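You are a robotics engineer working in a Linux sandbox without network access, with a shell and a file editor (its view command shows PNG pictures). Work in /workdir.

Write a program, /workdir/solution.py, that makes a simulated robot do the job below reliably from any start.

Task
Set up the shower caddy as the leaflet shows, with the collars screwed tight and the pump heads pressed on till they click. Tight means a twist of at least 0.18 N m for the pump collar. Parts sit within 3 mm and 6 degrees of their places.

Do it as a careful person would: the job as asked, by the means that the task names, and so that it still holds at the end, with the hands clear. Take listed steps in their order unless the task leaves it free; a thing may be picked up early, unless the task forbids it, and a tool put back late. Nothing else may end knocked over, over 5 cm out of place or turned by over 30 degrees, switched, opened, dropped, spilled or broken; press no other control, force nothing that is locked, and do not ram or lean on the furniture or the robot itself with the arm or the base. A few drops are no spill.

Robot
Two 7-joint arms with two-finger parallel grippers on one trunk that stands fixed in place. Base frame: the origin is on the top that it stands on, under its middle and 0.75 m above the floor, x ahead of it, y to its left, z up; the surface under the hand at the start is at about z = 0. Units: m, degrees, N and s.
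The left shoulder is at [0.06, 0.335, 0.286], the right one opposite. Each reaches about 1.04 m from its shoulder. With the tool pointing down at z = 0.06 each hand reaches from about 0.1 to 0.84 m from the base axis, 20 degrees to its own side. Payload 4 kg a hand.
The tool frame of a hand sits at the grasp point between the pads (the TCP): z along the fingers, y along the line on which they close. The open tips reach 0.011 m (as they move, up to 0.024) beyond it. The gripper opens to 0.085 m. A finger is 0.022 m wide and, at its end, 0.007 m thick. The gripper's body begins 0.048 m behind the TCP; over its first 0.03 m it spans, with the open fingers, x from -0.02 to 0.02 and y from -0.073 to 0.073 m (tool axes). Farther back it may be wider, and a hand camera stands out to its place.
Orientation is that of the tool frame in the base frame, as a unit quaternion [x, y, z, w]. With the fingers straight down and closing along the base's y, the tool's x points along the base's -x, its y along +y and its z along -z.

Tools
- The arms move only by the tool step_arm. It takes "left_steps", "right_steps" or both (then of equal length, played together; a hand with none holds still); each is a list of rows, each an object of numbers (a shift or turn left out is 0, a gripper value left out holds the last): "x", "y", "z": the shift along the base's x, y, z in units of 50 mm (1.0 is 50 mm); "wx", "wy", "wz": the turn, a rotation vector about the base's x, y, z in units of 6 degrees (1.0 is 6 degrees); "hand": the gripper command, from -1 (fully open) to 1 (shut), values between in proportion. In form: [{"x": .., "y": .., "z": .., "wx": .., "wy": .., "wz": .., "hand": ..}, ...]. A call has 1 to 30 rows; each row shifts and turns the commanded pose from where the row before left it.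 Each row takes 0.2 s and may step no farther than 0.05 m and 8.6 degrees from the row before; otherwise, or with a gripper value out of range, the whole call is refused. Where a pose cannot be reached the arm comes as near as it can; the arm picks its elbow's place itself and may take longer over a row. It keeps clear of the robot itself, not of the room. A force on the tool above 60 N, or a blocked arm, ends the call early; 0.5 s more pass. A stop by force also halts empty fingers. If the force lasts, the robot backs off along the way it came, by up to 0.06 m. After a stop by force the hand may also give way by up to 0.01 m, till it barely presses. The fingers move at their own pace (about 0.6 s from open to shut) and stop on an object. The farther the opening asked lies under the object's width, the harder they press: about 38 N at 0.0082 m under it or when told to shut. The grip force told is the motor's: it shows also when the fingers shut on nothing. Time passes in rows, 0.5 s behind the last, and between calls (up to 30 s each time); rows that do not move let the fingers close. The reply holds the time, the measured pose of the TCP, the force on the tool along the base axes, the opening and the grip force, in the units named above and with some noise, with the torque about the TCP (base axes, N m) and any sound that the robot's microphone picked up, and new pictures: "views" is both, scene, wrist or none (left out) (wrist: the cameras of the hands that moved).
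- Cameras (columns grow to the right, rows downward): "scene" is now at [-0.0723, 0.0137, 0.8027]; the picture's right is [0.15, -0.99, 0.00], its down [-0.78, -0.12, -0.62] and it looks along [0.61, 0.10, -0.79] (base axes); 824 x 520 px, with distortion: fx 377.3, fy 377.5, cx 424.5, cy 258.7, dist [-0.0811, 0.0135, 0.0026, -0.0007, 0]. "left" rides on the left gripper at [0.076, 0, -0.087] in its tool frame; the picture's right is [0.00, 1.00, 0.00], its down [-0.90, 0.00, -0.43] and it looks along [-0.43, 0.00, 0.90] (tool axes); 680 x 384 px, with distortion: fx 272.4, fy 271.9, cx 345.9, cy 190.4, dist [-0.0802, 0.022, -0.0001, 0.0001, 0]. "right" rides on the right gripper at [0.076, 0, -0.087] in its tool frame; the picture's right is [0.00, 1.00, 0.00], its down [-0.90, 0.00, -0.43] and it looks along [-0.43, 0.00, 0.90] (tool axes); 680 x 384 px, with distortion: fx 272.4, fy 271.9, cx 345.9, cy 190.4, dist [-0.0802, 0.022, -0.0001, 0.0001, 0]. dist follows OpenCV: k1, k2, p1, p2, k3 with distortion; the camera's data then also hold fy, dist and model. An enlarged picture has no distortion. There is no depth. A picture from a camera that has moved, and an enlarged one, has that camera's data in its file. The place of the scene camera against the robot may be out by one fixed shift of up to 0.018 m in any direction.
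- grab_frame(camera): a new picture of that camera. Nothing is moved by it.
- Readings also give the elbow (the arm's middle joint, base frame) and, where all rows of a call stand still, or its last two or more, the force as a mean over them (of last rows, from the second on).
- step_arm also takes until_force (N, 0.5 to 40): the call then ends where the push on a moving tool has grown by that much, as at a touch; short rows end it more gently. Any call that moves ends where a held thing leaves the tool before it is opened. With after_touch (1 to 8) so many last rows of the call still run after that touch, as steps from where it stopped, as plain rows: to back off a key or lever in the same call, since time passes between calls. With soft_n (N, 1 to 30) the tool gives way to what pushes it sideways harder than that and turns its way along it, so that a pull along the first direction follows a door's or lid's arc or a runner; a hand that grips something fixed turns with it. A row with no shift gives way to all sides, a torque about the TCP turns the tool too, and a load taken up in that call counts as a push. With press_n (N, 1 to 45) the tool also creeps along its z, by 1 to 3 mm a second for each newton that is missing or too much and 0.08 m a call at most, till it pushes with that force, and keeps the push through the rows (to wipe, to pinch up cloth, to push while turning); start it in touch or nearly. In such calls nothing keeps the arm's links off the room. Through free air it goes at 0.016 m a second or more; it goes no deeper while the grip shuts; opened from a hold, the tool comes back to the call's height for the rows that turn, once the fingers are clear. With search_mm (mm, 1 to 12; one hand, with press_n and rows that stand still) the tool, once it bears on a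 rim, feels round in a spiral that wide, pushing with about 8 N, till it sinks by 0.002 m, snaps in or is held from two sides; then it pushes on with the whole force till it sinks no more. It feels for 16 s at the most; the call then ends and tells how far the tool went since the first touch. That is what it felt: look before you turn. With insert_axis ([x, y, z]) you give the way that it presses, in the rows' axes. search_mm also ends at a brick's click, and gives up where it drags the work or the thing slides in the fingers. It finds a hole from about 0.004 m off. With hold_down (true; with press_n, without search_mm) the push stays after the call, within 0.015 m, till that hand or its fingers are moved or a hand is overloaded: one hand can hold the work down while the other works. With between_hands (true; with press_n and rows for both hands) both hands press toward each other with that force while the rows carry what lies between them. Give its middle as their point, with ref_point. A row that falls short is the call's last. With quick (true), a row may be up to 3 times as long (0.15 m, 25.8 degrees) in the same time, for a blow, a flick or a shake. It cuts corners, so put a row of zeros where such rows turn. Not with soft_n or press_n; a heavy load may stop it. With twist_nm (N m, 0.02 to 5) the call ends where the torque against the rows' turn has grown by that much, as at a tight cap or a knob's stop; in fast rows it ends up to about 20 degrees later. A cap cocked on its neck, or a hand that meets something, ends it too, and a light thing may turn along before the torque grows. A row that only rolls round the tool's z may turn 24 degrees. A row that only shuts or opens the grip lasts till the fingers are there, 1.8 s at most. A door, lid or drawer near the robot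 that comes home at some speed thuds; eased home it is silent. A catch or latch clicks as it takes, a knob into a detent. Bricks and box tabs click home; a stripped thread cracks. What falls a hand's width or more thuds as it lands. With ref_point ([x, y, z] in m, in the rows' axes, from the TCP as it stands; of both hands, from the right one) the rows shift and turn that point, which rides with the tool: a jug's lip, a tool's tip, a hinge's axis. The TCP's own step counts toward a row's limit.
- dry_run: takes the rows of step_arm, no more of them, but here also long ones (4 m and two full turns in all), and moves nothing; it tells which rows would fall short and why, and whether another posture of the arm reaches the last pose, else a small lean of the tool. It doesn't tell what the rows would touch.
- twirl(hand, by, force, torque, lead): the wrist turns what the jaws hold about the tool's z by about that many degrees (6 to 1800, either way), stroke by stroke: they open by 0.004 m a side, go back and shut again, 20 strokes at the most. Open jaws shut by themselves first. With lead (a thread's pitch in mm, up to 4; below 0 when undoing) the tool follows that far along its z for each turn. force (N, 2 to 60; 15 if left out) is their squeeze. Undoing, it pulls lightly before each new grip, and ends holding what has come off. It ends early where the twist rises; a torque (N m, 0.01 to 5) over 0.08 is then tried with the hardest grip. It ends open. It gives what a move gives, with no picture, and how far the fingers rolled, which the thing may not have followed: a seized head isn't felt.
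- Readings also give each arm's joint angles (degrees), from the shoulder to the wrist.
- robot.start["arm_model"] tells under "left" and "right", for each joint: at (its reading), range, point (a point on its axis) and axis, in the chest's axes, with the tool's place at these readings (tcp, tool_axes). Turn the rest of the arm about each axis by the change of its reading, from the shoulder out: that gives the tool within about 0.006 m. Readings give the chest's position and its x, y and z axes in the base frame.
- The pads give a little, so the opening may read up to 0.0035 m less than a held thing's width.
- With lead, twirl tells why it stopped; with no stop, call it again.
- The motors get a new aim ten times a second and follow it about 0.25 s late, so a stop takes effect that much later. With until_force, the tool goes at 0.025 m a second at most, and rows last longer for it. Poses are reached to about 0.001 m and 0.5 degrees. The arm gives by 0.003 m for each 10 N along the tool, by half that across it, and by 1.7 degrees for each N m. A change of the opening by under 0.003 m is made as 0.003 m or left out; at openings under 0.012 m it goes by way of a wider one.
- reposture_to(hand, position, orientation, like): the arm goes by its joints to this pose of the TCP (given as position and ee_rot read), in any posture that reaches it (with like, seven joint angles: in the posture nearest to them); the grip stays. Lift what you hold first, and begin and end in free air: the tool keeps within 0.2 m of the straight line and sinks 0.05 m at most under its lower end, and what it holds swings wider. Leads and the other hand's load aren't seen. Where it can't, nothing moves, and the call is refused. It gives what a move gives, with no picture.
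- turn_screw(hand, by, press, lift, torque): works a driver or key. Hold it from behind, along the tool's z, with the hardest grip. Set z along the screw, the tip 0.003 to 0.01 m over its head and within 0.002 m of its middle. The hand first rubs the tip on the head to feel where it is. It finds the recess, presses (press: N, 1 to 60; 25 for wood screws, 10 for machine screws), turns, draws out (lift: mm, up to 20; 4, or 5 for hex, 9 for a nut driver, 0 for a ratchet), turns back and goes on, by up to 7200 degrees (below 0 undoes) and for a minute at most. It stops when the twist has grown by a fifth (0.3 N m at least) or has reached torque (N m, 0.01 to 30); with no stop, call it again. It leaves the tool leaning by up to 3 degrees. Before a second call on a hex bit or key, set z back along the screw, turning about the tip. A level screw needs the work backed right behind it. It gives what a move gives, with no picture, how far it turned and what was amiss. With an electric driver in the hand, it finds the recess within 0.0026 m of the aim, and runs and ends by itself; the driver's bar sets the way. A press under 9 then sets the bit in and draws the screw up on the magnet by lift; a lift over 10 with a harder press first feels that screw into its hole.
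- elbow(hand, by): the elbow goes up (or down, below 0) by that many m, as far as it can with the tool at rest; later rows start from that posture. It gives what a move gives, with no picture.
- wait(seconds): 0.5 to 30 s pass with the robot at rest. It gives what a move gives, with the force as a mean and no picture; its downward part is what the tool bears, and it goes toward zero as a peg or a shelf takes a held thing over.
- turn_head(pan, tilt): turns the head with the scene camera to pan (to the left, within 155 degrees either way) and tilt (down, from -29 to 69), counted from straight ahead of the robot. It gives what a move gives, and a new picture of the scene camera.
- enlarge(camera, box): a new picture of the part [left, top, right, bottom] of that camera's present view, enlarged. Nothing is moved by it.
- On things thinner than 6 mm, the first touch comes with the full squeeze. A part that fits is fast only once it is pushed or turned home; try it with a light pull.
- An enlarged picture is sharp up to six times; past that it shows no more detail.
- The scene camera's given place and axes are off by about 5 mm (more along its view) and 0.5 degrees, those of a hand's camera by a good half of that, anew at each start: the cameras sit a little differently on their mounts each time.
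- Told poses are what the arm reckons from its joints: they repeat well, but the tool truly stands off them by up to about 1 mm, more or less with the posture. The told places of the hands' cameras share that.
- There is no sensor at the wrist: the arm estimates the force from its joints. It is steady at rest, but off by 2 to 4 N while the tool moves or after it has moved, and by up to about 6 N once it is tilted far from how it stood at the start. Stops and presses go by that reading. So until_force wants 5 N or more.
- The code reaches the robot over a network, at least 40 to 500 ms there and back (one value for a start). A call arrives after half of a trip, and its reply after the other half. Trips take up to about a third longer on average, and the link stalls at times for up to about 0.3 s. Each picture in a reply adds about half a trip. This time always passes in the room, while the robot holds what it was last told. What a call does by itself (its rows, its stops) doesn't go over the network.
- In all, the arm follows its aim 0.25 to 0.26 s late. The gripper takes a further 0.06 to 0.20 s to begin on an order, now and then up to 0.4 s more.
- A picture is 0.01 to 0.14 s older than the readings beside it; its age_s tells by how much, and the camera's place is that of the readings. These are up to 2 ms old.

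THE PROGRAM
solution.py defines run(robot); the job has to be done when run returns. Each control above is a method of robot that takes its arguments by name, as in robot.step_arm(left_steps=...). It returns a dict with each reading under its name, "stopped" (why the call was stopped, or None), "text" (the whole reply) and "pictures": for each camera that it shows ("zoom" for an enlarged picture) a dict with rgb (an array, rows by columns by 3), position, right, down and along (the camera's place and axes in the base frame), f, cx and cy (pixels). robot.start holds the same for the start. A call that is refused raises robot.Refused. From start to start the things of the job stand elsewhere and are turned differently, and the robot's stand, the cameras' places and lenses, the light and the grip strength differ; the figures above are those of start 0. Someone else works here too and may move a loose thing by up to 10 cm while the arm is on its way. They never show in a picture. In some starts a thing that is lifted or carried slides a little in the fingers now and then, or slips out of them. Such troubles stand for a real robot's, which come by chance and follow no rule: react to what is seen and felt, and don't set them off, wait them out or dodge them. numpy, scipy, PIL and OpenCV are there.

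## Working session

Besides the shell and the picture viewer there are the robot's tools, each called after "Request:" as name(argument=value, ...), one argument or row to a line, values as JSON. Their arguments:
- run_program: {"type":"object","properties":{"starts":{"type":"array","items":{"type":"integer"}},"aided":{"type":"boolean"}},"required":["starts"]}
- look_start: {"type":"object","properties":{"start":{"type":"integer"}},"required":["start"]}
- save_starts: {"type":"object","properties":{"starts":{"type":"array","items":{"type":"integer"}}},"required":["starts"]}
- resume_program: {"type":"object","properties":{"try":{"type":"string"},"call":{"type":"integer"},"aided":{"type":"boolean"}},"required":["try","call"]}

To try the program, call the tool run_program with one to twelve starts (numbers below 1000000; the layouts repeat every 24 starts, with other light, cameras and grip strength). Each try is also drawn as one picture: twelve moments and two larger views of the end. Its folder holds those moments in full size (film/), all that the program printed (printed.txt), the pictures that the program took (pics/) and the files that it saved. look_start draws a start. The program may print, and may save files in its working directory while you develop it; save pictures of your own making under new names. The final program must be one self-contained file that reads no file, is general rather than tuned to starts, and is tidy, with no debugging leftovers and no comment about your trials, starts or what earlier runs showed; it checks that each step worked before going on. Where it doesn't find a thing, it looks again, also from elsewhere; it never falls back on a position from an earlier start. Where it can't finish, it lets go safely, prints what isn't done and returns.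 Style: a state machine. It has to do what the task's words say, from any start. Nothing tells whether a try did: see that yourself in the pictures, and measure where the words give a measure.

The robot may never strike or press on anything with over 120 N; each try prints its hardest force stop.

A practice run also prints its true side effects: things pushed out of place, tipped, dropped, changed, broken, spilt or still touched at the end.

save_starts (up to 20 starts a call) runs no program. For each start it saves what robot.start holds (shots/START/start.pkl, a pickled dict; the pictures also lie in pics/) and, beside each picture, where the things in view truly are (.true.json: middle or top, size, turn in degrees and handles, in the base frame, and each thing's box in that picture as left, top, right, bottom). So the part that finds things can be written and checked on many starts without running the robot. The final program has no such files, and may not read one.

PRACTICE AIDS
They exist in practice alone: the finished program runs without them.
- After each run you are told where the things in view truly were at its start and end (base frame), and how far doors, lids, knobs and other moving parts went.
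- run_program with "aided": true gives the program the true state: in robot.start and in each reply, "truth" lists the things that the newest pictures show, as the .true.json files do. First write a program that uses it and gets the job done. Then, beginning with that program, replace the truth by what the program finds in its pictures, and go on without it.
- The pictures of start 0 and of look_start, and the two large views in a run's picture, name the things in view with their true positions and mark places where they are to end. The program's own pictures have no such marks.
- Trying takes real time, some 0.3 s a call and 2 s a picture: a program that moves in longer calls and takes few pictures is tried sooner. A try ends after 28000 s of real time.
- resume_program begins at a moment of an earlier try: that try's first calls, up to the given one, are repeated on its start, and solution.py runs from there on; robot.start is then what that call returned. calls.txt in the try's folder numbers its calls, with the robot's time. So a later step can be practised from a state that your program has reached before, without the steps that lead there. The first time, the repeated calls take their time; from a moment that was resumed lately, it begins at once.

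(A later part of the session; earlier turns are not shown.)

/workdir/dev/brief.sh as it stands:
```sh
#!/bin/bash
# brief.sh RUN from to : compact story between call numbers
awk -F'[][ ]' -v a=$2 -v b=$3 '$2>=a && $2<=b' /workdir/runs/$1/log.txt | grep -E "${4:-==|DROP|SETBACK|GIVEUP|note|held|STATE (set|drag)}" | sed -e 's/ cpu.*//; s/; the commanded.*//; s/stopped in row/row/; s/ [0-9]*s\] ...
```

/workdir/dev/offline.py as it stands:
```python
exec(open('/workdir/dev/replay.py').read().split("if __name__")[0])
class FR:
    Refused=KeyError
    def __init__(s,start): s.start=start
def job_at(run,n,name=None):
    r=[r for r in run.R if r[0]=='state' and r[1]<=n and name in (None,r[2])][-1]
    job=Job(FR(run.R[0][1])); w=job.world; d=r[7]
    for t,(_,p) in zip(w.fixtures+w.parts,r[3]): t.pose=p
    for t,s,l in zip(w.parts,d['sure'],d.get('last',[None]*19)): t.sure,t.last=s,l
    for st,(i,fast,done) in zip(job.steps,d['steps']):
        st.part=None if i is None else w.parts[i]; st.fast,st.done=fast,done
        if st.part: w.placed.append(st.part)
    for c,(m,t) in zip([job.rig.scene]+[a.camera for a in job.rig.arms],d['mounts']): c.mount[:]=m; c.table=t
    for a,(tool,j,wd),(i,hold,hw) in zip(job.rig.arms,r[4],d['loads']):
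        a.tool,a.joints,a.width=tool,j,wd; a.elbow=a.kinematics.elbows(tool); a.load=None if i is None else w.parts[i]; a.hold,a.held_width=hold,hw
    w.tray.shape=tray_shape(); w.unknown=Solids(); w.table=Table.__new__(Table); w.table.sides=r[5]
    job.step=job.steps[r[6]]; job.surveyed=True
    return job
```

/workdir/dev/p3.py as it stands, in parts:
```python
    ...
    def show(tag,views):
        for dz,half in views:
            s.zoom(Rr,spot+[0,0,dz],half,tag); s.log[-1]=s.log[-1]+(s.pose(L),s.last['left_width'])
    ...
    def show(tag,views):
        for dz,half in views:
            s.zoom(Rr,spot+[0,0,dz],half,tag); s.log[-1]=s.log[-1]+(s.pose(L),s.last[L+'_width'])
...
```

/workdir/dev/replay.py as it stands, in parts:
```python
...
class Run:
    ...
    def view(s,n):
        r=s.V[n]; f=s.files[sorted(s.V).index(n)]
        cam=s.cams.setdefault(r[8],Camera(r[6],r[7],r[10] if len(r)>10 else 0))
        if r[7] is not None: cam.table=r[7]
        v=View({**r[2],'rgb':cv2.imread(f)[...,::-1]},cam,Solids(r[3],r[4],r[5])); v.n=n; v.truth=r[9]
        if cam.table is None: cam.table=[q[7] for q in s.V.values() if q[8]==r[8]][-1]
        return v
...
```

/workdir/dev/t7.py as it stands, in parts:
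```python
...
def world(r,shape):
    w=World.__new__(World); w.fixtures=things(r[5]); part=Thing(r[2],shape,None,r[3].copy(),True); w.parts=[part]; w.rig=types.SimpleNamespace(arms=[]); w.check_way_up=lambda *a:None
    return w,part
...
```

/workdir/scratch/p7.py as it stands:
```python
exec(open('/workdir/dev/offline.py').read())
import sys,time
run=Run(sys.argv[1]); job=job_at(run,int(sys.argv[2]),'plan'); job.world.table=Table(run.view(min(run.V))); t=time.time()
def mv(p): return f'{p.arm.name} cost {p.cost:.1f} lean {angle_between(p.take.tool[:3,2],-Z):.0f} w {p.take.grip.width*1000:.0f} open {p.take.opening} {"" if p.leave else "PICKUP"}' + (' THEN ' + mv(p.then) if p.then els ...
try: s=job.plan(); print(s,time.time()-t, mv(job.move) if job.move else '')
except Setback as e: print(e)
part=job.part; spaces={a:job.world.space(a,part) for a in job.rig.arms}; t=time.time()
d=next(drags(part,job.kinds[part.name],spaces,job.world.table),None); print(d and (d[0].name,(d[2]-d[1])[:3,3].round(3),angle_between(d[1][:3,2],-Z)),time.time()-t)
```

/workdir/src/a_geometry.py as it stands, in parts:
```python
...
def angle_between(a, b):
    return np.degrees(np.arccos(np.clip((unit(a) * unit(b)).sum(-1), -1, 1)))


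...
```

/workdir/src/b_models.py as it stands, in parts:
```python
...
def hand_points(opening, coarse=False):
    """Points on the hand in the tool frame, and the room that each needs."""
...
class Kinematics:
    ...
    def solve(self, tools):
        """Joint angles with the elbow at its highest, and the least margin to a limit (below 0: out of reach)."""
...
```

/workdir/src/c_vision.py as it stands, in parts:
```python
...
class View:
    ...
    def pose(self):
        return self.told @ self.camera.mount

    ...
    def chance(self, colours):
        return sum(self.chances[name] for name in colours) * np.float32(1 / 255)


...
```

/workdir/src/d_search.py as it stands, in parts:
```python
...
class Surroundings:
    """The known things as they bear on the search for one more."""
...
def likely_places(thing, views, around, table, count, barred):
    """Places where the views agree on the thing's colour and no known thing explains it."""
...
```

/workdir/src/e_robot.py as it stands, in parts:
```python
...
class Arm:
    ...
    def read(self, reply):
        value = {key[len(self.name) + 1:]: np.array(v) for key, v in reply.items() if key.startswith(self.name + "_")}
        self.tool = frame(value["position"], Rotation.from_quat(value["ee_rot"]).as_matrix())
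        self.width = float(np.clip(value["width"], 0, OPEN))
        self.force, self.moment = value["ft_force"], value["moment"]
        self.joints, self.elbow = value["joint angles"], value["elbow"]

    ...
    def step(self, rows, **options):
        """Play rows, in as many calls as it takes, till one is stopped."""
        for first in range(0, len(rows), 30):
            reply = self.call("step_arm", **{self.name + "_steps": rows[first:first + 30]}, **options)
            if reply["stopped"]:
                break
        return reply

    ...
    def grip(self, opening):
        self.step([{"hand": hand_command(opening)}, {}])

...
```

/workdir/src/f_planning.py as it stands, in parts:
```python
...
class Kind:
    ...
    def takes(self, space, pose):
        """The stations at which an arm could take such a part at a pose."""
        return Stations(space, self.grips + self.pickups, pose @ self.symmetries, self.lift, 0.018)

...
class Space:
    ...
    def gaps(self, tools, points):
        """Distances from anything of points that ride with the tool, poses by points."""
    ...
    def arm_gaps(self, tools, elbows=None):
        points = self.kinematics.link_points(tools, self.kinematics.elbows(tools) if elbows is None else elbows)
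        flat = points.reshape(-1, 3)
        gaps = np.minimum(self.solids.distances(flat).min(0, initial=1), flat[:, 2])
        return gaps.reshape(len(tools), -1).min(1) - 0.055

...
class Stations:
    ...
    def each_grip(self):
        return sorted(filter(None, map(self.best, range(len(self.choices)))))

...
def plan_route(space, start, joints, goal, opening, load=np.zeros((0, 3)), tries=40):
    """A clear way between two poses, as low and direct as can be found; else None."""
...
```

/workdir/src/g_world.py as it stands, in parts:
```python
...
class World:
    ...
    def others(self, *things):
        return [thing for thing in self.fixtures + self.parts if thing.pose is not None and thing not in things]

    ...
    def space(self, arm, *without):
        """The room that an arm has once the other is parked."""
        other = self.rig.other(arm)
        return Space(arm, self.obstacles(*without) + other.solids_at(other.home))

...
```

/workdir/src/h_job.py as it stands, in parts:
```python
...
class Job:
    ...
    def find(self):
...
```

```bash
cd /workdir && cat src/f_planning.py
```

```text
# ------------------------------------------------------------------ planning

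LEANS = (0, 7, 13, 17, 21, 25, 33, 42, 51, 60, 70, 80, 90, 100, 110, 120, 130, 140, 152, 166, 180)
TIGHTEST = 0.6  # the least share of the room that each part of the hand should have
SHUT = 0.003  # the opening at which the fingertips serve as one


def yawed(count):
    return frame(rotation=turn(Z, np.arange(count) * 360 / count))


def backed(tools, by):
    return shifted(tools, -np.asarray(by)[..., None] * tools[..., :3, 2])


def raised(tools, by):
    return shifted(tools, np.asarray(by)[..., None] * Z)


def ringed(pose, radius):
    """A pose and some more in a level ring round it."""
    return [pose, *shifted(pose, radius * yawed(8)[:, :3, 0])]


@dataclass
class Grip:
    """One way to hold a part."""
    tool: np.ndarray  # in the part's frame
    width: float
    cost: float
    depth: float = 0.0  # how far the fingers reach past the part's nearest point

    def measured(self, shape):
        cloud, tip = apply(inverse(self.tool), shape.cloud), tip_reach(self.width)
        return replace(self, depth=tip - cloud[np.abs(cloud[:, 0]) < 0.016, 2].min(initial=tip))


def grips(point, width, yaws, reach, spots, cost=0.0, axes=np.eye(3)):
    """Grips about a point (mm), leaning up to reach degrees; spots: (across, from the tip, cost) on the pad."""
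    leans = sorted({wrapped(sign * lean) for lean in LEANS for sign in (-1, 1) if lean <= reach})
    return [Grip(frame(np.array(point) * MM, axes @ turn(Z, yaw) @ DOWN @ turn(Y, lean))
                 @ at(across, 0, inset - tip_reach(width * MM) / MM), width * MM, cost + extra + min(abs(lean), 90) / 60)
            for yaw, lean, (across, inset, extra) in itertools.product(yaws, leans, spots)]


@dataclass
class Kind:
    """How one kind of part is handled."""
    name: str
    shape: Shape
    symmetries: np.ndarray
    grips: list  # those with which it may be put in its place
    pickups: list  # further ones, to take it as it lies and hand it over
    lift: float = 0.035  # straight up, to get it out of any holder
    wobble: float = 0.7  # degrees by which it may rock between the pads
    play: float = 4 * MM  # how far to the side it may seem to be in its seat; wide where the seat confines it

    def __post_init__(self):
        self.grips, self.pickups = self.fitting(self.grips), self.fitting(self.pickups)

    def fitting(self, candidates):
        """The grips in which only the pads touch the part."""
        body, kept = self.shape.hollow or self.shape.solids, []
        for grip in candidates:
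            points, needs = hand_points(round(grip.width + MM, 3))
            near = points[:, 2] > -0.11
            if (body.distances(apply(grip.tool, points[near])).min(0) > 0.6 * needs[near] - 0.7 * MM).all():
                kept.append(grip.measured(self.shape))
        return kept

    def takes(self, space, pose):
        """The stations at which an arm could take such a part at a pose."""
        return Stations(space, self.grips + self.pickups, pose @ self.symmetries, self.lift, 0.018)

    def sits(self, pose, seat):
        """Whether a part at this pose is in that seat, with room left for the error of the measurement."""
        axes = [2] if len(self.symmetries) > 4 else [0, 2]
        angles = angle_between((seat @ self.symmetries)[:, :3, axes].swapaxes(1, 2), pose[:3, axes].T)
        shift = apply(pose, self.shape.middle) - apply(seat, self.shape.middle)
        return norm(shift[:2]) < self.play and abs(shift[2]) < 2.6 * MM and angles.max(1).min() < 4.5


def corners(inset, cost, across=5.5):
    return [(-across, inset, cost), (across, inset, cost)]


def make_kinds():
    """The kinds of parts by name; bottles and plates have one for each colour."""
    low = [(0, 7, 0), (0, 4.5, 0.4), (0, 2.5, 0.9)] + corners(4, 0.7)
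    thin = [(0, 4, 0), (0, 2.5, 0.6)] + corners(3, 0.5) + corners(1, 1.2)
    deep = [(0, 14, 0), (0, 4, 0.8), (0, -8, 2)]
    on_end = turn(X, 90)  # makes the fingers close along the part's z

    def either_way_up(shape):
        return np.concatenate([yawed(2), yawed(2) @ shape.upset])

    def along(make, places):
        return [grip for place in places for grip in make(place)]

    kinds = [
        Kind("tube", tube_shape(), yawed(24),
             grips((0, 0, 12), 14, [0], 140, [(0, 8, 0), (0, 5, 0.3)] + corners(5, 0.6)),
             grips((0, 0, -19), 16.3, [0], 140, [(0, 5, 0)] + corners(3, 0.4))
             + along(lambda z: grips((0, 0, z), 5, [0], 140, [(0, 2, 0)] + corners(2, 0.4), 1), (-56, -80)), lift=0.115),
        Kind("collar", collar_shape(), yawed(24),
             grips((0, 0, 9.5), 33.6, [0], 180, low + corners(1, 1.5)),
             grips((0, 0, 9.2), 18.5, [0, 180], 0, [(0, 10, 0), (0, 0, 0.3), (0, -6, 0.6)], 1.5, on_end), lift=0.045),
        Kind("head", head_shape(), yawed(1),
             grips((0, 0, 17), 23.5, [0, 180], 100, [(0, 12, 0), (0, 7, 0.4), (0, 4, 1)])
             + grips((0, 0, 17), 23.5, [-25, 25, 155, 205], 42, [(0, 12, 0)] + corners(6, 1.5, 6.5), 0.5),
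             grips((0, 0, 5), 19, [0, 180], 180, [(0, 4, 0)] + corners(3, 0.3))
             + grips((0, 0, 9.7), 19.4, [0, 180], 180, [(0, 6, 0), (0, 1, 0.4)] + corners(-2.5, 1), 0.5, on_end)
             + along(lambda roll: grips((19, 0, 15.8), 6, [0, 180], 51, corners(3, 0) + corners(1.5, 0.4), 1,
                                        turn(X, roll)), range(0, 360, 15)), wobble=6),
        Kind("dish", dish_shape(), yawed(2),
             along(lambda y: grips((0, y, 17), 58, [90], 60, low, abs(y) / 25), (-25, -12, 0, 12, 25))
             + grips((0, 40.5, 16), 4, [0, 180], 51, low, 2.5),
             along(lambda y: grips((0, y, 6), 58, [90], 180, low[:2], 0.5), (-28, 0, 28))
             + grips((27, 0, 16), 4, [90, -90], 51, low[:2], 2)),
        Kind("grid", grid_shape(), yawed(2),
             along(lambda y: grips((0, y, 12.5), 57.7, [90], 60, thin, abs(y) / 25), (-25, -12, 0, 12, 25)),
             along(lambda y: grips((0, y, 10.5), 57.7, [90], 180, thin, 0.5), (-30, 0, 30))),
        Kind("soap", soap_shape(), either_way_up(soap_shape()),
             grips((0, 0, 11), 44, [90], 100, low) + grips((0, 0, 11), 70, [0], 100, low, 0.8),
             along(lambda y: grips((0, y, 11), 44, [90], 180, low[:1]), (-22, 22))
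             + along(lambda y: grips((0, y, 11), 22, [0], 180, low[:1], 0.5, on_end), (-20, 0, 20)), play=2.6 * MM),
        Kind("brush", brush_shape(), either_way_up(brush_shape()),
             grips((0, 0, 74), 32, [0], 140, [(0, 10, 0), (0, 5, 0.4), (0, 0, 1)])
             + grips((0, 0, 45), 32, [0], 140, [(0, 4, 1)]),
             grips((0, 0, 62), 21, [90], 180, [(0, 4, 0)], 2), wobble=4),
    ]
    for colour in ORDER:
        kinds.append(Kind(
            colour + " bottle", bottle_shape(colour), yawed(4),
            along(lambda z: grips((0, 0, z), 50, [0], 140, deep, abs(z - 76) / 45), (84, 76, 62, 45, 20))
            + grips((0, 0, 105), 25.2, [0, 22, 45, 68], 100, [(0, 7, 0)] + corners(6, 0), 2), []))
        kinds.append(Kind(
            colour + " plate", plate_shape(colour), yawed(2),
            along(lambda z: grips((0, 0, z), 50, [90], 140, [(0, 7, 0), (0, 3.5, 0.6), (0, 1, 2)] + corners(6, 0.4)
                                  + corners(4, 1, 7.5), abs(z - 25) / 7), (18, 25, 31)),
            grips((0, 0, 30), 3.7, [0], 60, [(0, 3, 0)], 0.5) + grips((0, 0, 8), 50, [90], 180, [(0, 4, 0), (0, 1, 1)])
            + along(lambda z: grips((0, 0, z), 50, [90], 152, corners(1.5, 2, 8)), (8, 26))
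            + grips((0, 0, 17), 34, [0, 180], 25, [(0, 1, 1)] + corners(0, 1.2), 0, on_end)))
    return {kind.name: kind for kind in kinds}


class Space:
    """Clearance checks of one arm against fixed solids and the table."""

    def __init__(self, arm, solids):
        self.arm, self.kinematics, self.solids = arm, arm.kinematics, solids

    def __add__(self, solids):
        return Space(self.arm, self.solids + solids)

    def gaps(self, tools, points):
        """Distances from anything of points that ride with the tool, poses by points."""
        flat = apply(tools, points).reshape(-1, 3)
        gaps = flat[:, 2].copy()
        extents = np.einsum("nij,nj->ni", np.abs(self.solids.poses[:, :3, :3]), self.solids.halves) + 0.03
        lows, highs = self.solids.poses[:, :3, 3] - extents, self.solids.poses[:, :3, 3] + extents
        near = ((lows < flat.max(0)) & (highs > flat.min(0))).all(1)
        for group in (near & (highs[:, 2] < 0.09), near & (highs[:, 2] >= 0.09)):
            if group.any():
                close = ((flat > lows[group].min(0)) & (flat < highs[group].max(0))).all(1)
                gaps[close] = np.minimum(gaps[close], self.solids.only(group).distances(flat[close]).min(0))
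        return gaps.reshape(len(tools), -1)

    def arm_gaps(self, tools, elbows=None):
        points = self.kinematics.link_points(tools, self.kinematics.elbows(tools) if elbows is None else elbows)
        flat = points.reshape(-1, 3)
        gaps = np.minimum(self.solids.distances(flat).min(0, initial=1), flat[:, 2])
        return gaps.reshape(len(tools), -1).min(1) - 0.055

    def room(self, tools, opening):
        """The least room over the poses, as a share of what is needed; the first is tried alone, to fail fast."""
        points, needs = hand_points(round(opening, 3))
        room = (self.gaps(tools[:1], points) / needs).min()
        if room > TIGHTEST:
            room = min(room, (self.gaps(tools, points) / needs).min(), self.arm_gaps(tools[[0, -1]]).min() / 0.015)
        return room


def posture_cost(kinematics, tools):
    """Zero for easy poses, rising toward the joints' limits; inf beyond them."""
    joints, margin = kinematics.solve(tools)
    cost = np.exp(-np.maximum(margin, 0) / 8) + np.abs(joints[..., 6]) / 400 + 0.4 * np.exp(-(joints[..., 5] / 15) ** 2)
    return np.where(margin > 0, cost + np.maximum(angle_between(tools[..., :3, 2], -Z) - 20, 0) / 50, np.inf)


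def crowding(room):
    return 2.5 * np.exp(1.8 * (TIGHTEST - room)) if room > TIGHTEST else np.inf


@dataclass(order=True)
class Station:
    """Where an arm takes or leaves a part."""
    cost: float
    arm: Arm = field(compare=False)
    grip: Grip = field(compare=False)
    tool: np.ndarray = field(compare=False)
    opening: float = field(compare=False)  # to come or go with
    back: float = field(compare=False)  # the straight way along the fingers without the part
    rise: float = field(compare=False)  # the straight way up or down with it

    @property
    def clear(self):
        return backed(self.tool, self.back)

    @property
    def above(self):
        return raised(self.tool, self.rise)


@dataclass(order=True)
class Plan:
    """One arm's move of a part; after a hand-over, then is the other arm's. With no leave it is only picked up."""
    cost: float
    part: Thing = field(compare=False)
    grasp: np.ndarray = field(compare=False)  # the tool in the part's frame
    take: Station = field(compare=False)
    leave: Station = field(compare=False, default=None)
    then: "Plan" = field(compare=False, default=None)

    @property
    def arm(self):
        return self.take.arm

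    @property
    def goal(self):
        return self.leave.tool @ inverse(self.grasp)


class Stations:
    """All the tool poses for some grips on a part at some poses, checked for room when they are asked for."""

    def __init__(self, space, choices, poses, rise, margin):
        self.space, self.choices, self.rise = space, choices, rise
        self.tools = poses @ np.array([grip.tool for grip in choices])[:, None]
        self.backs = np.array([grip.depth + margin for grip in choices])
        self.bounds = sum(posture_cost(space.kinematics, tools) for tools in
                          (self.tools, backed(self.tools, self.backs[:, None]), raised(self.tools, rise))) / 3
        self.bounds += np.array([[grip.cost / 2] for grip in choices])
        self.best = functools.lru_cache(maxsize=None)(self.cheapest)

    def checked(self, index, variant):
        """The station for one grip and pose with the best opening, or None if there is no room."""
        space, grip, tool, back = self.space, self.choices[index], self.tools[index, variant], self.backs[index]
        shut = space.room(raised(tool, np.linspace(0, self.rise, 4)), grip.width)
        best, least = None, np.inf
        for extra, cost in ((0.016, 0), (0.009, 0.4), (0.005, 1.3)) if shut > TIGHTEST else ():
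            opening = round(min(grip.width + extra, OPEN), 3)
            room = min(shut, space.room(backed(tool, back * np.linspace(0, 1, 5) ** 1.5), opening))
            if cost + crowding(room) < least:
                best, least = opening, cost + crowding(room)
            if room > 0.9 * min(shut, 2):
                break
        if best is None:
            return None
        eye = (backed(tool, back / 2) @ space.arm.mount)[:3, 3]
        hidden = space.solids.hide(eye, dome(apply(tool, tip_reach(grip.width) * Z) + 0.005 * Z, 0.018)).mean()
        return Station(self.bounds[index, variant] + least + 1.5 * hidden, space.arm, grip, tool, best, back, self.rise)

    def cheapest(self, index):
        best = None
        for variant in np.argsort(self.bounds[index]):
            if self.bounds[index, variant] >= (best.cost - 0.25 if best else np.inf):
                break
            best = min(filter(None, (best, self.checked(index, variant))), default=None)
        return best

    def each_grip(self):
        return sorted(filter(None, map(self.best, range(len(self.choices)))))

    def each_pose(self):
        return sorted(filter(None, (self.checked(*where) for where in np.argwhere(np.isfinite(self.bounds)))))


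def transfers(part, takes, leaves, whim=0.0, extra=0.0):
    """Plans for one arm to move a part between two sets of stations, cheapest first; whim varies the order."""
    count = len(leaves.choices)
    extras = extra + whim * RANDOM.exponential(size=count)
    bounds = extras + takes.bounds[:count].min(1) + leaves.bounds.min(1)
    ready = []
    for index in np.argsort(bounds)[:np.isfinite(bounds).sum()]:
        while ready and ready[0].cost < bounds[index] + 0.4:
            yield heapq.heappop(ready)
        take = takes.best(index)
        leave = take and leaves.best(index)
        if leave:
            cost = extras[index] + take.cost + leave.cost
            heapq.heappush(ready, Plan(cost, part, inverse(part.pose) @ take.tool, take, leave))
    yield from sorted(ready)


def in_air(arm, grip, tool):
    """A station with nothing under the part, as for a hand-over."""
    return Station(0, arm, grip, tool, round(min(grip.width + 0.012, OPEN), 3), grip.depth + 0.025, 0)


def mutual_room(first, second):
    """The room that each of two hands on one part has, coming or going past the other, less 2 mm for errors."""
    rooms = []
    for one, other in ((first, second), (second, first)):
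        solids = hand_shape(round(other.grip.width, 3)).solids.moved(other.tool)
        for opening, by in ((one.grip.width, 0), (one.opening, 0), (one.opening, 0.015), (one.opening, one.back)):
            points, needs = hand_points(round(opening, 3))
            rooms.append(((solids.distances(apply(backed(one.tool, by), points)).min(0) - 2 * MM) / needs).min())
            if rooms[-1] < TIGHTEST:
                return 0
    return min(rooms)


def hand_overs(part, kind, takes, leaves, spaces, whim=0.0):
    """Plans in which one arm takes the part and the other puts it in its place."""
    symmetries = kind.symmetries[::max(len(kind.symmetries) // 8, 1)]
    grasps = np.reshape([symmetries @ leave.grip.tool for leave in leaves], (-1, 4, 4))
    leaves = [leave for leave in leaves for _ in symmetries]
    probes = np.array([apply(grasp, hand_probes(leave.grip.width)) for grasp, leave in zip(grasps, leaves)])
    pairs = []
    for take in takes if leaves else ():
        grasp = inverse(part.pose) @ take.tool
        solids = hand_shape(round(take.grip.width, 3)).solids.moved(grasp)
        gaps = solids.distances(probes.reshape(-1, 3)).min(0).reshape(len(probes), -1).min(1)
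        pairs += [(take.cost + leaves[i].cost + 3 * np.exp(-gaps[i] / 0.008) + whim * RANDOM.exponential(),
                   take, in_air(take.arm, take.grip, grasp), in_air(leaves[i].arm, leaves[i].grip, grasps[i]), leaves[i])
                  for i in np.argsort(-gaps)[:min((gaps > 0.005).sum(), 12)] if leaves[i].arm is not take.arm]
    for cost, take, give, receive, leave in sorted(pairs, key=lambda pair: pair[0])[:600]:
        if mutual_room(give, receive) > TIGHTEST:
            place = meeting_place(give, receive, spaces)
            if place is not None:
                then = Plan(cost, part, receive.tool, replace(receive, tool=place @ receive.tool), leave)
                yield Plan(cost, part, give.tool, take, replace(give, tool=place @ give.tool), then)


def meeting_place(give, receive, spaces):
    """A pose of the part in the air at which both arms hold it with ease, or None."""
    places = frame(RANDOM.uniform((0.3, -0.2, 0.18), (0.65, 0.2, 0.34), (2000, 3)),
                   Rotation.random(2000, RANDOM).as_matrix())
    cost = 2 * places[:, 2, 3] + sum(posture_cost(hand.arm.kinematics, places @ tool) / 2
                                     for hand in (give, receive) for tool in (hand.tool, hand.clear))
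    for place in places[np.argsort(cost)[:min(np.isfinite(cost).sum(), 25)]]:
        if all(spaces[one.arm].room(place @ np.array([one.tool, one.clear]), one.opening) > 2
               and Space(one.arm, other.arm.solids_at(place @ other.tool)).arm_gaps((place @ one.tool)[None]) > 0.04
               for one, other in ((give, receive), (receive, give))):
            return place
    return None


def resting_places(part, table, around):
    """Poses in which a part could be put down on free table: upright if it stands so, else the lowest first."""
    shape = part.shape
    grid = np.array(list(itertools.product(spaced(0.2, 0.8, 0.04), spaced(-0.6, 0.6, 0.04), [0.01])))
    room = np.minimum(around.distances(grid).min(0), table.inset(grid) - 0.05) - shape.radius
    cost = norm(grid - part.middle) + norm(grid - (0.42, 0, 0)) - 5 * np.minimum(room, 0.07)
    places = grid[np.argsort(cost + 9 * (room < 0.02))[:12:3]]
    rests = frame(rotation=ON_ANY_FACE) @ frame(-shape.middle)
    heights = -apply(rests, shape.hull)[..., 2].min(1)
    foot = shape.hull[shape.hull[:, 2] < shape.hull[:, 2].min() + MM]
    stands = np.ptp(foot[:, :2], axis=0).min() > 0.6 * heights[0]
    for i, place in itertools.product(np.argsort(heights - stands * (np.arange(len(rests)) == 0)), places):
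        yield frame(np.r_[place[:2], heights[i]]) @ yawed(12) @ rests[i]


def dense(start, end, extra_turns=0):
    """Close poses along a straight move."""
    length, angle = sweep(start, end, extra_turns, np.ones(1))[1]
    return sweep(start, end, extra_turns, np.linspace(0, 1, int(length / 0.014 + angle / 6) + 2))[0]


@dataclass
class Route:
    legs: list  # for each straight move, the poses of its rows
    joints: np.ndarray  # at its end


def plan_route(space, start, joints, goal, opening, load=np.zeros((0, 3)), tries=40):
    """A clear way between two poses, as low and direct as can be found; else None."""
    points, needs = hand_points(round(opening, 3), coarse=True)
    points, needs = np.vstack([points, load]), np.r_[needs, np.full(len(load), 2 * MM)]
    ends = np.array([start, goal])
    spare = np.minimum(np.minimum((space.gaps(ends, points) - needs).min(1), space.arm_gaps(ends)), 0.015)

    def leg(first, joints, last):
        change = difference(first, last)
        if norm(change) < 1e-4:
            return Route([], joints)
        plumb = norm(np.delete(change, 2)) < 1e-4
        for extra_turns in (0, -np.sign(joints[6]) * space.kinematics.side):
            tools = dense(first, last, extra_turns)
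            away = np.array([norm(apply(tools, points[::40]) - apply(end, points[::40])).mean(1) for end in ends])
            wanted = np.minimum((spare[:, None] - 2 * MM + 0.15 * away).min(0), 0 if plumb and not extra_turns else 0.015)
            if len(tools) > 80 or any(((space.gaps(tools[i:i + 8], points) - needs).min(1) < wanted[i:i + 8]).any()
                                      for i in range(0, len(tools), 8)):
                return None
            tracked = space.kinematics.track(joints, tools)
            if tracked:
                clear = (space.arm_gaps(tools, tracked[1]) > wanted).all()
                return Route([paced(first, last, extra_turns)], tracked[0]) if clear else None
        return None

    def up_to(pose, height):
        return raised(pose, max(height - pose[2, 3], 0))

    def wander(pose):
        """A random pose higher up, perhaps farther back, to the side, leaning less or turned."""
        back, aside, upright, turned = RANDOM.random(4) < (0.4, 0.5, 0.5, 0.3)
        shift = aside * RANDOM.normal(size=3) * (0.07, 0.07, 0) - back * RANDOM.uniform(0, 0.1) * pose[:3, 2]
        swing = np.radians(angle_between(pose[:3, 2], -Z)) * unit(np.cross(pose[:3, 2], -Z))
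        pose = nudged(pose, np.r_[shift, upright * RANDOM.uniform(0.2, 1.2) * swing]) @ at(yaw=turned * RANDOM.normal() * 70)
        return up_to(pose, min(pose[2, 3] + RANDOM.uniform(0, 0.22), 0.45))

    def joins(first, last):
        joints, margins = space.kinematics.solve(np.array([first, last]))
        return margins[1] > 0 and leg(first, joints[0], last)

    def detours():
        yield []
        for height in np.arange(min(start[2, 3], goal[2, 3]) + 0.02, 0.46, 0.03):
            yield [up_to(start, height), up_to(goal, height)]
        trees = [[start]], [[goal]]  # the clear chains of poses that lead away from each end
        for side in [0, 1] * tries:
            chain, far = (tree[RANDOM.integers(len(tree))] for tree in (trees[side], trees[1 - side]))
            via = wander(chain[-1])
            if len(chain) < 4 and joins(chain[-1], via):
                trees[side].append(chain + [via])
                if joins(far[-1], via):
                    yield (chain[1:] + [via] + far[:0:-1])[::1 - 2 * side]

    for vias in detours():
        stops, route = [start, *vias, goal], Route([], joints)
        for first, last in zip(stops, stops[1:]):
            more = leg(first, route.joints, last)
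            if more is None:
                break
            route = Route(route.legs + more.legs, more.joints)
        else:
            return route
    return None


def rehearse(plan, spaces, giver=Solids()):
    """Whether the arms get through the whole plan from where they are."""
    arm, take, leave, shape = plan.arm, plan.take, plan.leave, plan.part.shape
    space, joints = spaces[arm], arm.joints
    if not arm.load:
        crowded = space + giver + shape.solids.moved(take.tool @ inverse(plan.grasp))
        way = plan_route(crowded, arm.tool, joints, take.clear, take.opening)
        lifted = way and arm.kinematics.track(
            way.joints, np.concatenate([dense(take.clear, take.tool), dense(take.tool, take.above)]))
        if not lifted or not leave:
            return bool(lifted)
        joints = lifted[0]
    way = plan_route(space, take.above, joints, leave.above, take.grip.width, apply(inverse(plan.grasp), shape.cloud))
    done = way and arm.kinematics.track(
        way.joints, np.concatenate([dense(leave.above, leave.tool), dense(leave.tool, leave.clear)]))
    return bool(done) and (not plan.then or rehearse(plan.then, spaces, arm.solids_at(leave.tool)))


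def drags(part, kind, spaces, table):
    """Ways to slide a part that can't be taken to where it can, under the fingertips: arm, first and last pose."""
    cloud, middle = apply(part.pose, part.shape.cloud), part.middle
    close = cloud[norm((cloud - middle)[:, :2]) < 0.016]
    tip = np.r_[middle[:2], close[:, 2].max()]
    angles = np.array(list(itertools.product(range(0, 360, 20), (-50, -35, -20, 0, 20, 35, 50))), float)
    tools = backed(frame(tip, turn(Z, angles[:, 0]) @ DOWN @ turn(Y, angles[:, 1])), tip_reach(SHUT))
    tools = raised(tools, 0.011 * np.abs(np.sin(np.radians(angles[:, 1]))))
    shifts = np.concatenate([length * yawed(16)[:, :3, 0] for length in (0.025, 0.045, 0.08)])
    order = norm((middle + shifts)[:, :2] - (0.45, 0)) + 0.8 * norm(shifts) + RANDOM.uniform(0, 0.01, len(shifts))
    cloud[:, 2] = np.maximum(cloud[:, 2], cloud[:, 2].min() + 5 * MM)
    tools = tools[[any(space.room(tool[None], SHUT) > 1 for space in spaces.values()) for tool in tools]]
    if not len(tools):
        return
    for shift, (arm, space) in itertools.product(shifts[np.argsort(order)], spaces.items()):
        gaps = space.gaps(frame(np.linspace(0, 1, 6)[:, None] * shift), cloud)
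        if gaps.min() < min(gaps[0].min() - MM, 3 * MM) or table.inset(middle + shift) < part.shape.radius:
            continue
        takes = kind.takes(space, shifted(part.pose, shift))
        if not any(takes.best(index) for index in np.argsort(takes.bounds.min(1))[:60]):
            continue
        cost = sum(posture_cost(space.kinematics, raised(ends, by))
                   for ends in (tools, shifted(tools, shift)) for by in (0, 0.025))
        for tool in tools[np.argsort(cost)[:min(np.isfinite(cost).sum(), 12)]]:
            if (space.room(np.array([tool, shifted(tool, shift / 2), shifted(tool, shift)]), SHUT) > 1
                    and plan_route(space + part.solids, arm.tool, arm.joints, raised(tool, 0.025), SHUT, tries=10)):
                yield arm, tool, shifted(tool, shift)


def viewpoints(arm, space, hiders, middle, probes, distance, slants, taken=(), variety=0.0):
    """Tool poses for a look at some points, best first, with their costs. taken: camera poses of earlier looks."""
    angles = np.array(list(itertools.product(range(0, 360, 20), slants, range(0, 360, 60))), float)
    rotations = turn(Z, angles[:, 0]) @ turn(Y, 180 - angles[:, 1]) @ turn(Z, angles[:, 2])
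    cameras = frame(middle - distance * rotations[..., 2], rotations @ turn(X, -8))
    tools = cameras @ inverse(arm.mount)
    cost = posture_cost(arm.kinematics, tools) + norm(tools[:, :3, 3] - arm.tool[:3, 3])
    cost += np.abs(arm.kinematics.solve(tools)[0][:, 6] - arm.joints[6]) / 200
    cost += 30 * np.maximum(0.2 - np.minimum(tools[:, 0, 3], arm.kinematics.wrist(tools)[:, 0]), 0)
    for pose in taken:
        cost += 4 * np.exp(-(angle_between(middle - cameras[:, :3, 3], middle - pose[:3, 3]) / 25) ** 2)
        cost += variety * np.exp(-(angle_between(cameras[:, :3, 0], pose[:3, 0]) / 70) ** 2)
    cost += np.repeat([8 * hiders.hide(eye, probes).mean() for eye in cameras[::6, :3, 3]], 6)
    points, needs = hand_points(arm.opening, coarse=True)
    for i in np.argsort(cost)[:np.isfinite(cost).sum()]:
        if min((space.gaps(tools[i, None], points) - needs).min(), space.arm_gaps(tools[i, None])[0]) > 0.012:
            yield cost[i], arm, tools[i]
```

```bash
cd /workdir && export OMP_NUM_THREADS=1 OPENBLAS_NUM_THREADS=1 && python3 scratch/p7.py 030_start86 344; dev/brief.sh 030_start86 338 358 "" 170 | head -40
```

```text
there is no way to move it
None 94.51965403556824
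[338] held teal plate #[337,338] firm p0.78 loose p0.79 [-3.4,-0.1,5.4] [-0.0,0.4,0.1] firm (0.78:1.1/0.00:0.0) TRUE[-0.8,1.2,-3.3] t0 y107.0
[344] SETBACK purple plate in plan : there is no way to move it
[345] note purple plate [794.7,-330.0,4.0] y134.9 t0.0 p0.00 c0.00 s-0.03
[351] note purple plate [799.9,-332.0,-0.5] y134.9 t0.5 p0.77 c0.39 s1.11 TRUE[-3.9,2.9,4.5] t0 y135.0
[356] note purple plate [795.9,-330.4,3.5] y135.1 t0.2 p0.74 c0.60 s2.08 TRUE[0.2,1.4,0.5] t0 y135.0
[356] == purple plate right cost 2.4 lean 33 w 50 from [795.9,-330.4,3.5] y135.1 t0.2
```

```bash
cd /workdir && export OMP_NUM_THREADS=1 OPENBLAS_NUM_THREADS=1 && cat > scratch/p8.py <<'EOF'
exec(open('/workdir/dev/offline.py').read())
run=Run(sys.argv[1]); job=job_at(run,int(sys.argv[2]),'plan')
part=[p for p in job.loose_parts if p.name==job.step.kind.name][0]; kind=job.step.kind
for arm in job.rig.arms:
    sp=job.world.space(arm,part); T=kind.takes(sp,part.pose); e=T.each_grip()
    print(arm.name,'tool',arm.tool[:3,3].round(3),arm.joints,arm.width,'finite',np.isfinite(T.bounds).sum(),'ok',len(e),[(round(s.cost,1),int(angle_between(s.tool[:3,2],-Z)),round(s.grip.width*1000)) for s in e[:6]])
    print(' solve',arm.kinematics.solve(arm.tool))
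    pts,needs=hand_points(round(arm.width,3),coarse=True)
    print(' spare',(sp.gaps(arm.tool[None],pts)-needs).min(),sp.arm_gaps(arm.tool[None]))
    print(' home',bool(plan_route(sp,arm.tool,arm.joints,arm.home,arm.opening)))
    for s in e[:5]:
        print('  ',s.opening,bool(plan_route(sp+part.solids,arm.tool,arm.joints,s.clear,s.opening)), bool(plan_route(sp+part.solids,arm.home,arm.kinematics.solve(arm.home)[0],s.clear,s.opening)))
EOF
python3 scratch/p8.py 030_start86 344; sed -n '/^\[32[6-9]/,/^\[357/p' runs/030_start86/log.txt | cut -c1-220; sed -n '/^class Kinematics/,$p' src/b_models.py
```

```text
left tool [0.4   0.461 0.41 ] [-10.5   6.9  12.7  80.4  -1.5  93.3  23.1] 0.0403 finite 1 ok 0 []
 solve (array([-21.313,   6.854,   0.   ,  80.246,   0.019,  93.262,  21.428]), np.float64(20.738019321816367))
 spare 0.3870720652009321 [0.079]
 home True
right tool [0.432 0.065 0.079] [ 82.2  41.8  34.  115.6  14.8   2.4 -58.3] 0.0655 finite 888 ok 326 [(np.float64(0.5), 12, 4), (np.float64(0.6), 16, 4), (np.float64(0.6), 6, 4), (np.float64(0.6), 20, 4), (np.float64(0.7), 13, 50), (np.float64(0.7), 17, 50)]
 solve (array([ 57.833,  38.536,   0.   , 113.682,  41.281,  21.352, -76.977]), np.float64(28.318475277272668))
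 spare 0.002135206311941147 [0.052]
 home False
   0.02 False True
   0.02 False True
   0.02 False True
   0.02 False True
   0.066 False True
class Kinematics:
    """The joints of one arm, from the robot's own model of it."""

    def __init__(self, name, start, tool):
        model = start["arm_model"][name]
        self.side, self.tool = 1 if name == "left" else -1, tool
        self.points, self.axes = np.array(model["point"]) + start["chest position"], unit(np.array(model["axis"]))
        self.readings, self.ranges = np.array(model["at"]), np.array(model["range"]).T
        self.shoulder, elbow, wrist = self.points[[1, 3, 5]]
        self.upper, self.fore, self.hand = norm(elbow - self.shoulder), norm(wrist - elbow), norm(tool[:3, 3] - wrist)

    def wrist(self, tools):
        return tools[..., :3, 3] - self.hand * tools[..., :3, 2]

    def solve(self, tools):
        """Joint angles with the elbow at its highest, and the least margin to a limit (below 0: out of reach)."""
        way = self.wrist(tools) - self.shoulder
        span, level = norm(way), norm(way[..., :2])
        a, b = self.upper, self.fore
        swing = heading(way) + self.side * np.degrees(0.0065 / np.maximum(level, 0.05))
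        bend = np.degrees(np.arccos(np.clip((span ** 2 - a * a - b * b) / (2 * a * b), -1, 1)))
        lift = np.degrees(np.arctan2(level, way[..., 2])
                          - np.arccos(np.clip((a * a + span ** 2 - b * b) / (2 * a * span), -1, 1)))
        rest = np.swapaxes(turn(Z, swing) @ turn(Y, lift + bend), -1, -2) @ tools[..., :3, :3] @ turn(Z, 180)
        twist, fold = heading(rest[..., :, 2]), angle_between(rest[..., :, 2], Z)
        roll = twist + heading(rest[..., 2, :] * (-1, 1, 1))
        through = np.abs(twist) > 90  # the wrist is bent the other way
        twist = wrapped(twist + 180 * through) * np.minimum(fold / 45, 1)
        roll = wrapped(roll - twist)
        joints = [-self.side * swing, lift, 0 * lift, bend, self.side * twist, fold * (1 - 2 * through), self.side * roll]
        margins = [bend - 10, 142 - bend, 114 - fold, 168 - np.abs(roll), 300 * (level - OVERHEAD)]
        return np.stack(joints, -1), np.min(margins, 0)

    def elbows(self, tools):
        joints, _ = self.solve(tools)
        return self.shoulder + self.upper * (turn(Z, -self.side * joints[..., 0]) @ turn(Y, joints[..., 1]))[..., 2]

    def link_points(self, tools, elbows):
        """Points along the middle of the upper arm, the forearm and the wrist."""
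        wrists = self.wrist(tools)
        return np.concatenate([np.linspace(self.shoulder, elbows, 8)[3:], np.linspace(elbows, wrists, 7),
                               [wrists + 0.04 * tools[:, :3, 2]]]).swapaxes(0, 1)

    def track(self, joints, tools):
        """Follow close poses with the least joint motion, as the arm does: the last joints and all elbows, or None."""
        levels = norm((self.wrist(tools) - self.shoulder)[:, :2])
        if levels.min() < min(OVERHEAD + 0.02, levels[0], levels[-1]) - 0.01:
            return None
        elbows = []
        for tool in [*tools, tools[-1], tools[-1]]:
            turns = turn(self.axes, joints - self.readings)
            hinges = frame(self.points - np.einsum("nij,nj->ni", turns, self.points), turns)
            chain = np.array(list(itertools.accumulate(hinges, np.matmul)))
            points, axes = apply(chain, self.points[:, None])[:, 0], spin(chain, self.axes[:, None])[:, 0]
            pose = chain[-1] @ self.tool
            error, free = difference(tool, pose), np.ones(7, bool)
            jacobian = np.c_[np.cross(axes, pose[:3, 3] - points), axes].T
            for _ in range(2):
                part = jacobian * free
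                step = np.degrees(part.T @ np.linalg.solve(part @ part.T + 1e-5 * np.eye(6), error))
                free &= (joints + step > self.ranges[0] + 2) & (joints + step < self.ranges[1] - 2)
            if np.abs(step).max() > 25 or norm(error[:3]) > 0.03 or norm(error[3:]) > 0.2:
                return None
            joints = joints + step * free
            elbows.append(points[3])
        elbows = np.array(elbows[1:-1])
        sunk = (self.elbows(tools) - elbows)[:, 2]
        return (joints, elbows) if norm(error) < 0.004 and sunk.max() < max(sunk[0], 0) + 0.08 else None


def sweep(start, end, extra_turns, fractions):
    """Poses along a straight move: the tool's z swings over directly, the roll may go the long way round."""
    swing = np.cross(start[:3, 2], end[:3, 2])
    swing = unit(swing) * np.radians(angle_between(start[:3, 2], end[:3, 2]))
    swung = rotation_of(swing) @ start[:3, :3]
    roll = heading(swung.T @ end[:3, 0]) + 360 * extra_turns
    rotations = rotation_of(fractions[:, None] * swing) @ start[:3, :3] @ turn(Z, roll * fractions)
    size = norm(end[:3, 3] - start[:3, 3]), np.hypot(roll, np.degrees(norm(swing)))
    return frame(start[:3, 3] + fractions[:, None] * (end[:3, 3] - start[:3, 3]), rotations), size


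def paced(start, end, extra_turns=0, stride=0.048):
    """The poses of the rows of one straight move that starts and ends gently."""
    _, (length, angle) = sweep(start, end, extra_turns, np.ones(1))
    need = max(length / stride, angle / 8.3)
    for count in itertools.count(1):
        speeds = np.minimum(1, 0.36 * np.minimum(np.arange(count) + 1, np.arange(count, 0, -1)))
        if speeds.sum() >= need:
            return sweep(start, end, extra_turns, np.cumsum(speeds) / speeds.sum())[0]


def as_rows(start, poses):
    rows = []
    for pose in poses:
        twist = difference(pose, start)
        values = np.r_[twist[:3] / 0.05, np.degrees(twist[3:]) / 6]
        rows.append(dict(zip(("x", "y", "z", "wx", "wy", "wz"), values.tolist())))
        start = pose
    return rows
```

```bash
cd /workdir && export OMP_NUM_THREADS=1 OPENBLAS_NUM_THREADS=1 && cat > scratch/s3.py <<'EOF'
exec(open('/workdir/dev/offline.py').read())
run=Run(sys.argv[1]); job=job_at(run,50,'choose'); w=job.world
ns=[n for n in sorted(run.V) if 5<n<=40]; w.views=[run.view(n) for n in ns]
part=[p for p in w.parts if p.name==sys.argv[2]][0]; part.pose=None
oth=[t for t in w.others() if t.name not in ('collar',)]
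ar=Surroundings(part.shape,oth)
print(np.round(likely_places(part,w.views,ar,w.table,10,nowhere),2))
for c in (3,8):
    t=time.time(); f=find(part,w.views,oth,w.table,c); print(c,f.pose[:3,3].round(3),f.support,f.colour,f.score,time.time()-t)
ims=[]
for v in w.views[:12]:
    im=v.rgb[...,::-1].copy(); im[v.chance(part.shape.colours)>0.5]//=np.array([1,3,3],np.uint8); ims.append(im)
show(ims,[str(v.n) for v in w.views],4,400)
EOF
python3 scratch/s3.py 030_start61 brush
```

```text
[[ 0.44 -0.44  0.01]
 [ 0.52 -0.36  0.03]
 [ 0.58 -0.34  0.05]
 [ 0.51  0.29  0.05]
 [ 0.56 -0.34  0.01]]
3 [ 0.413 -0.441  0.012] 0.3722432525872065 -0.3154838065232569 0.23320990975943706 0.8356819152832031
8 [0.501 0.283 0.01 ] 0.5561855039277369 -0.12232928612701158 0.7616524350643145 1.2926244735717773
```

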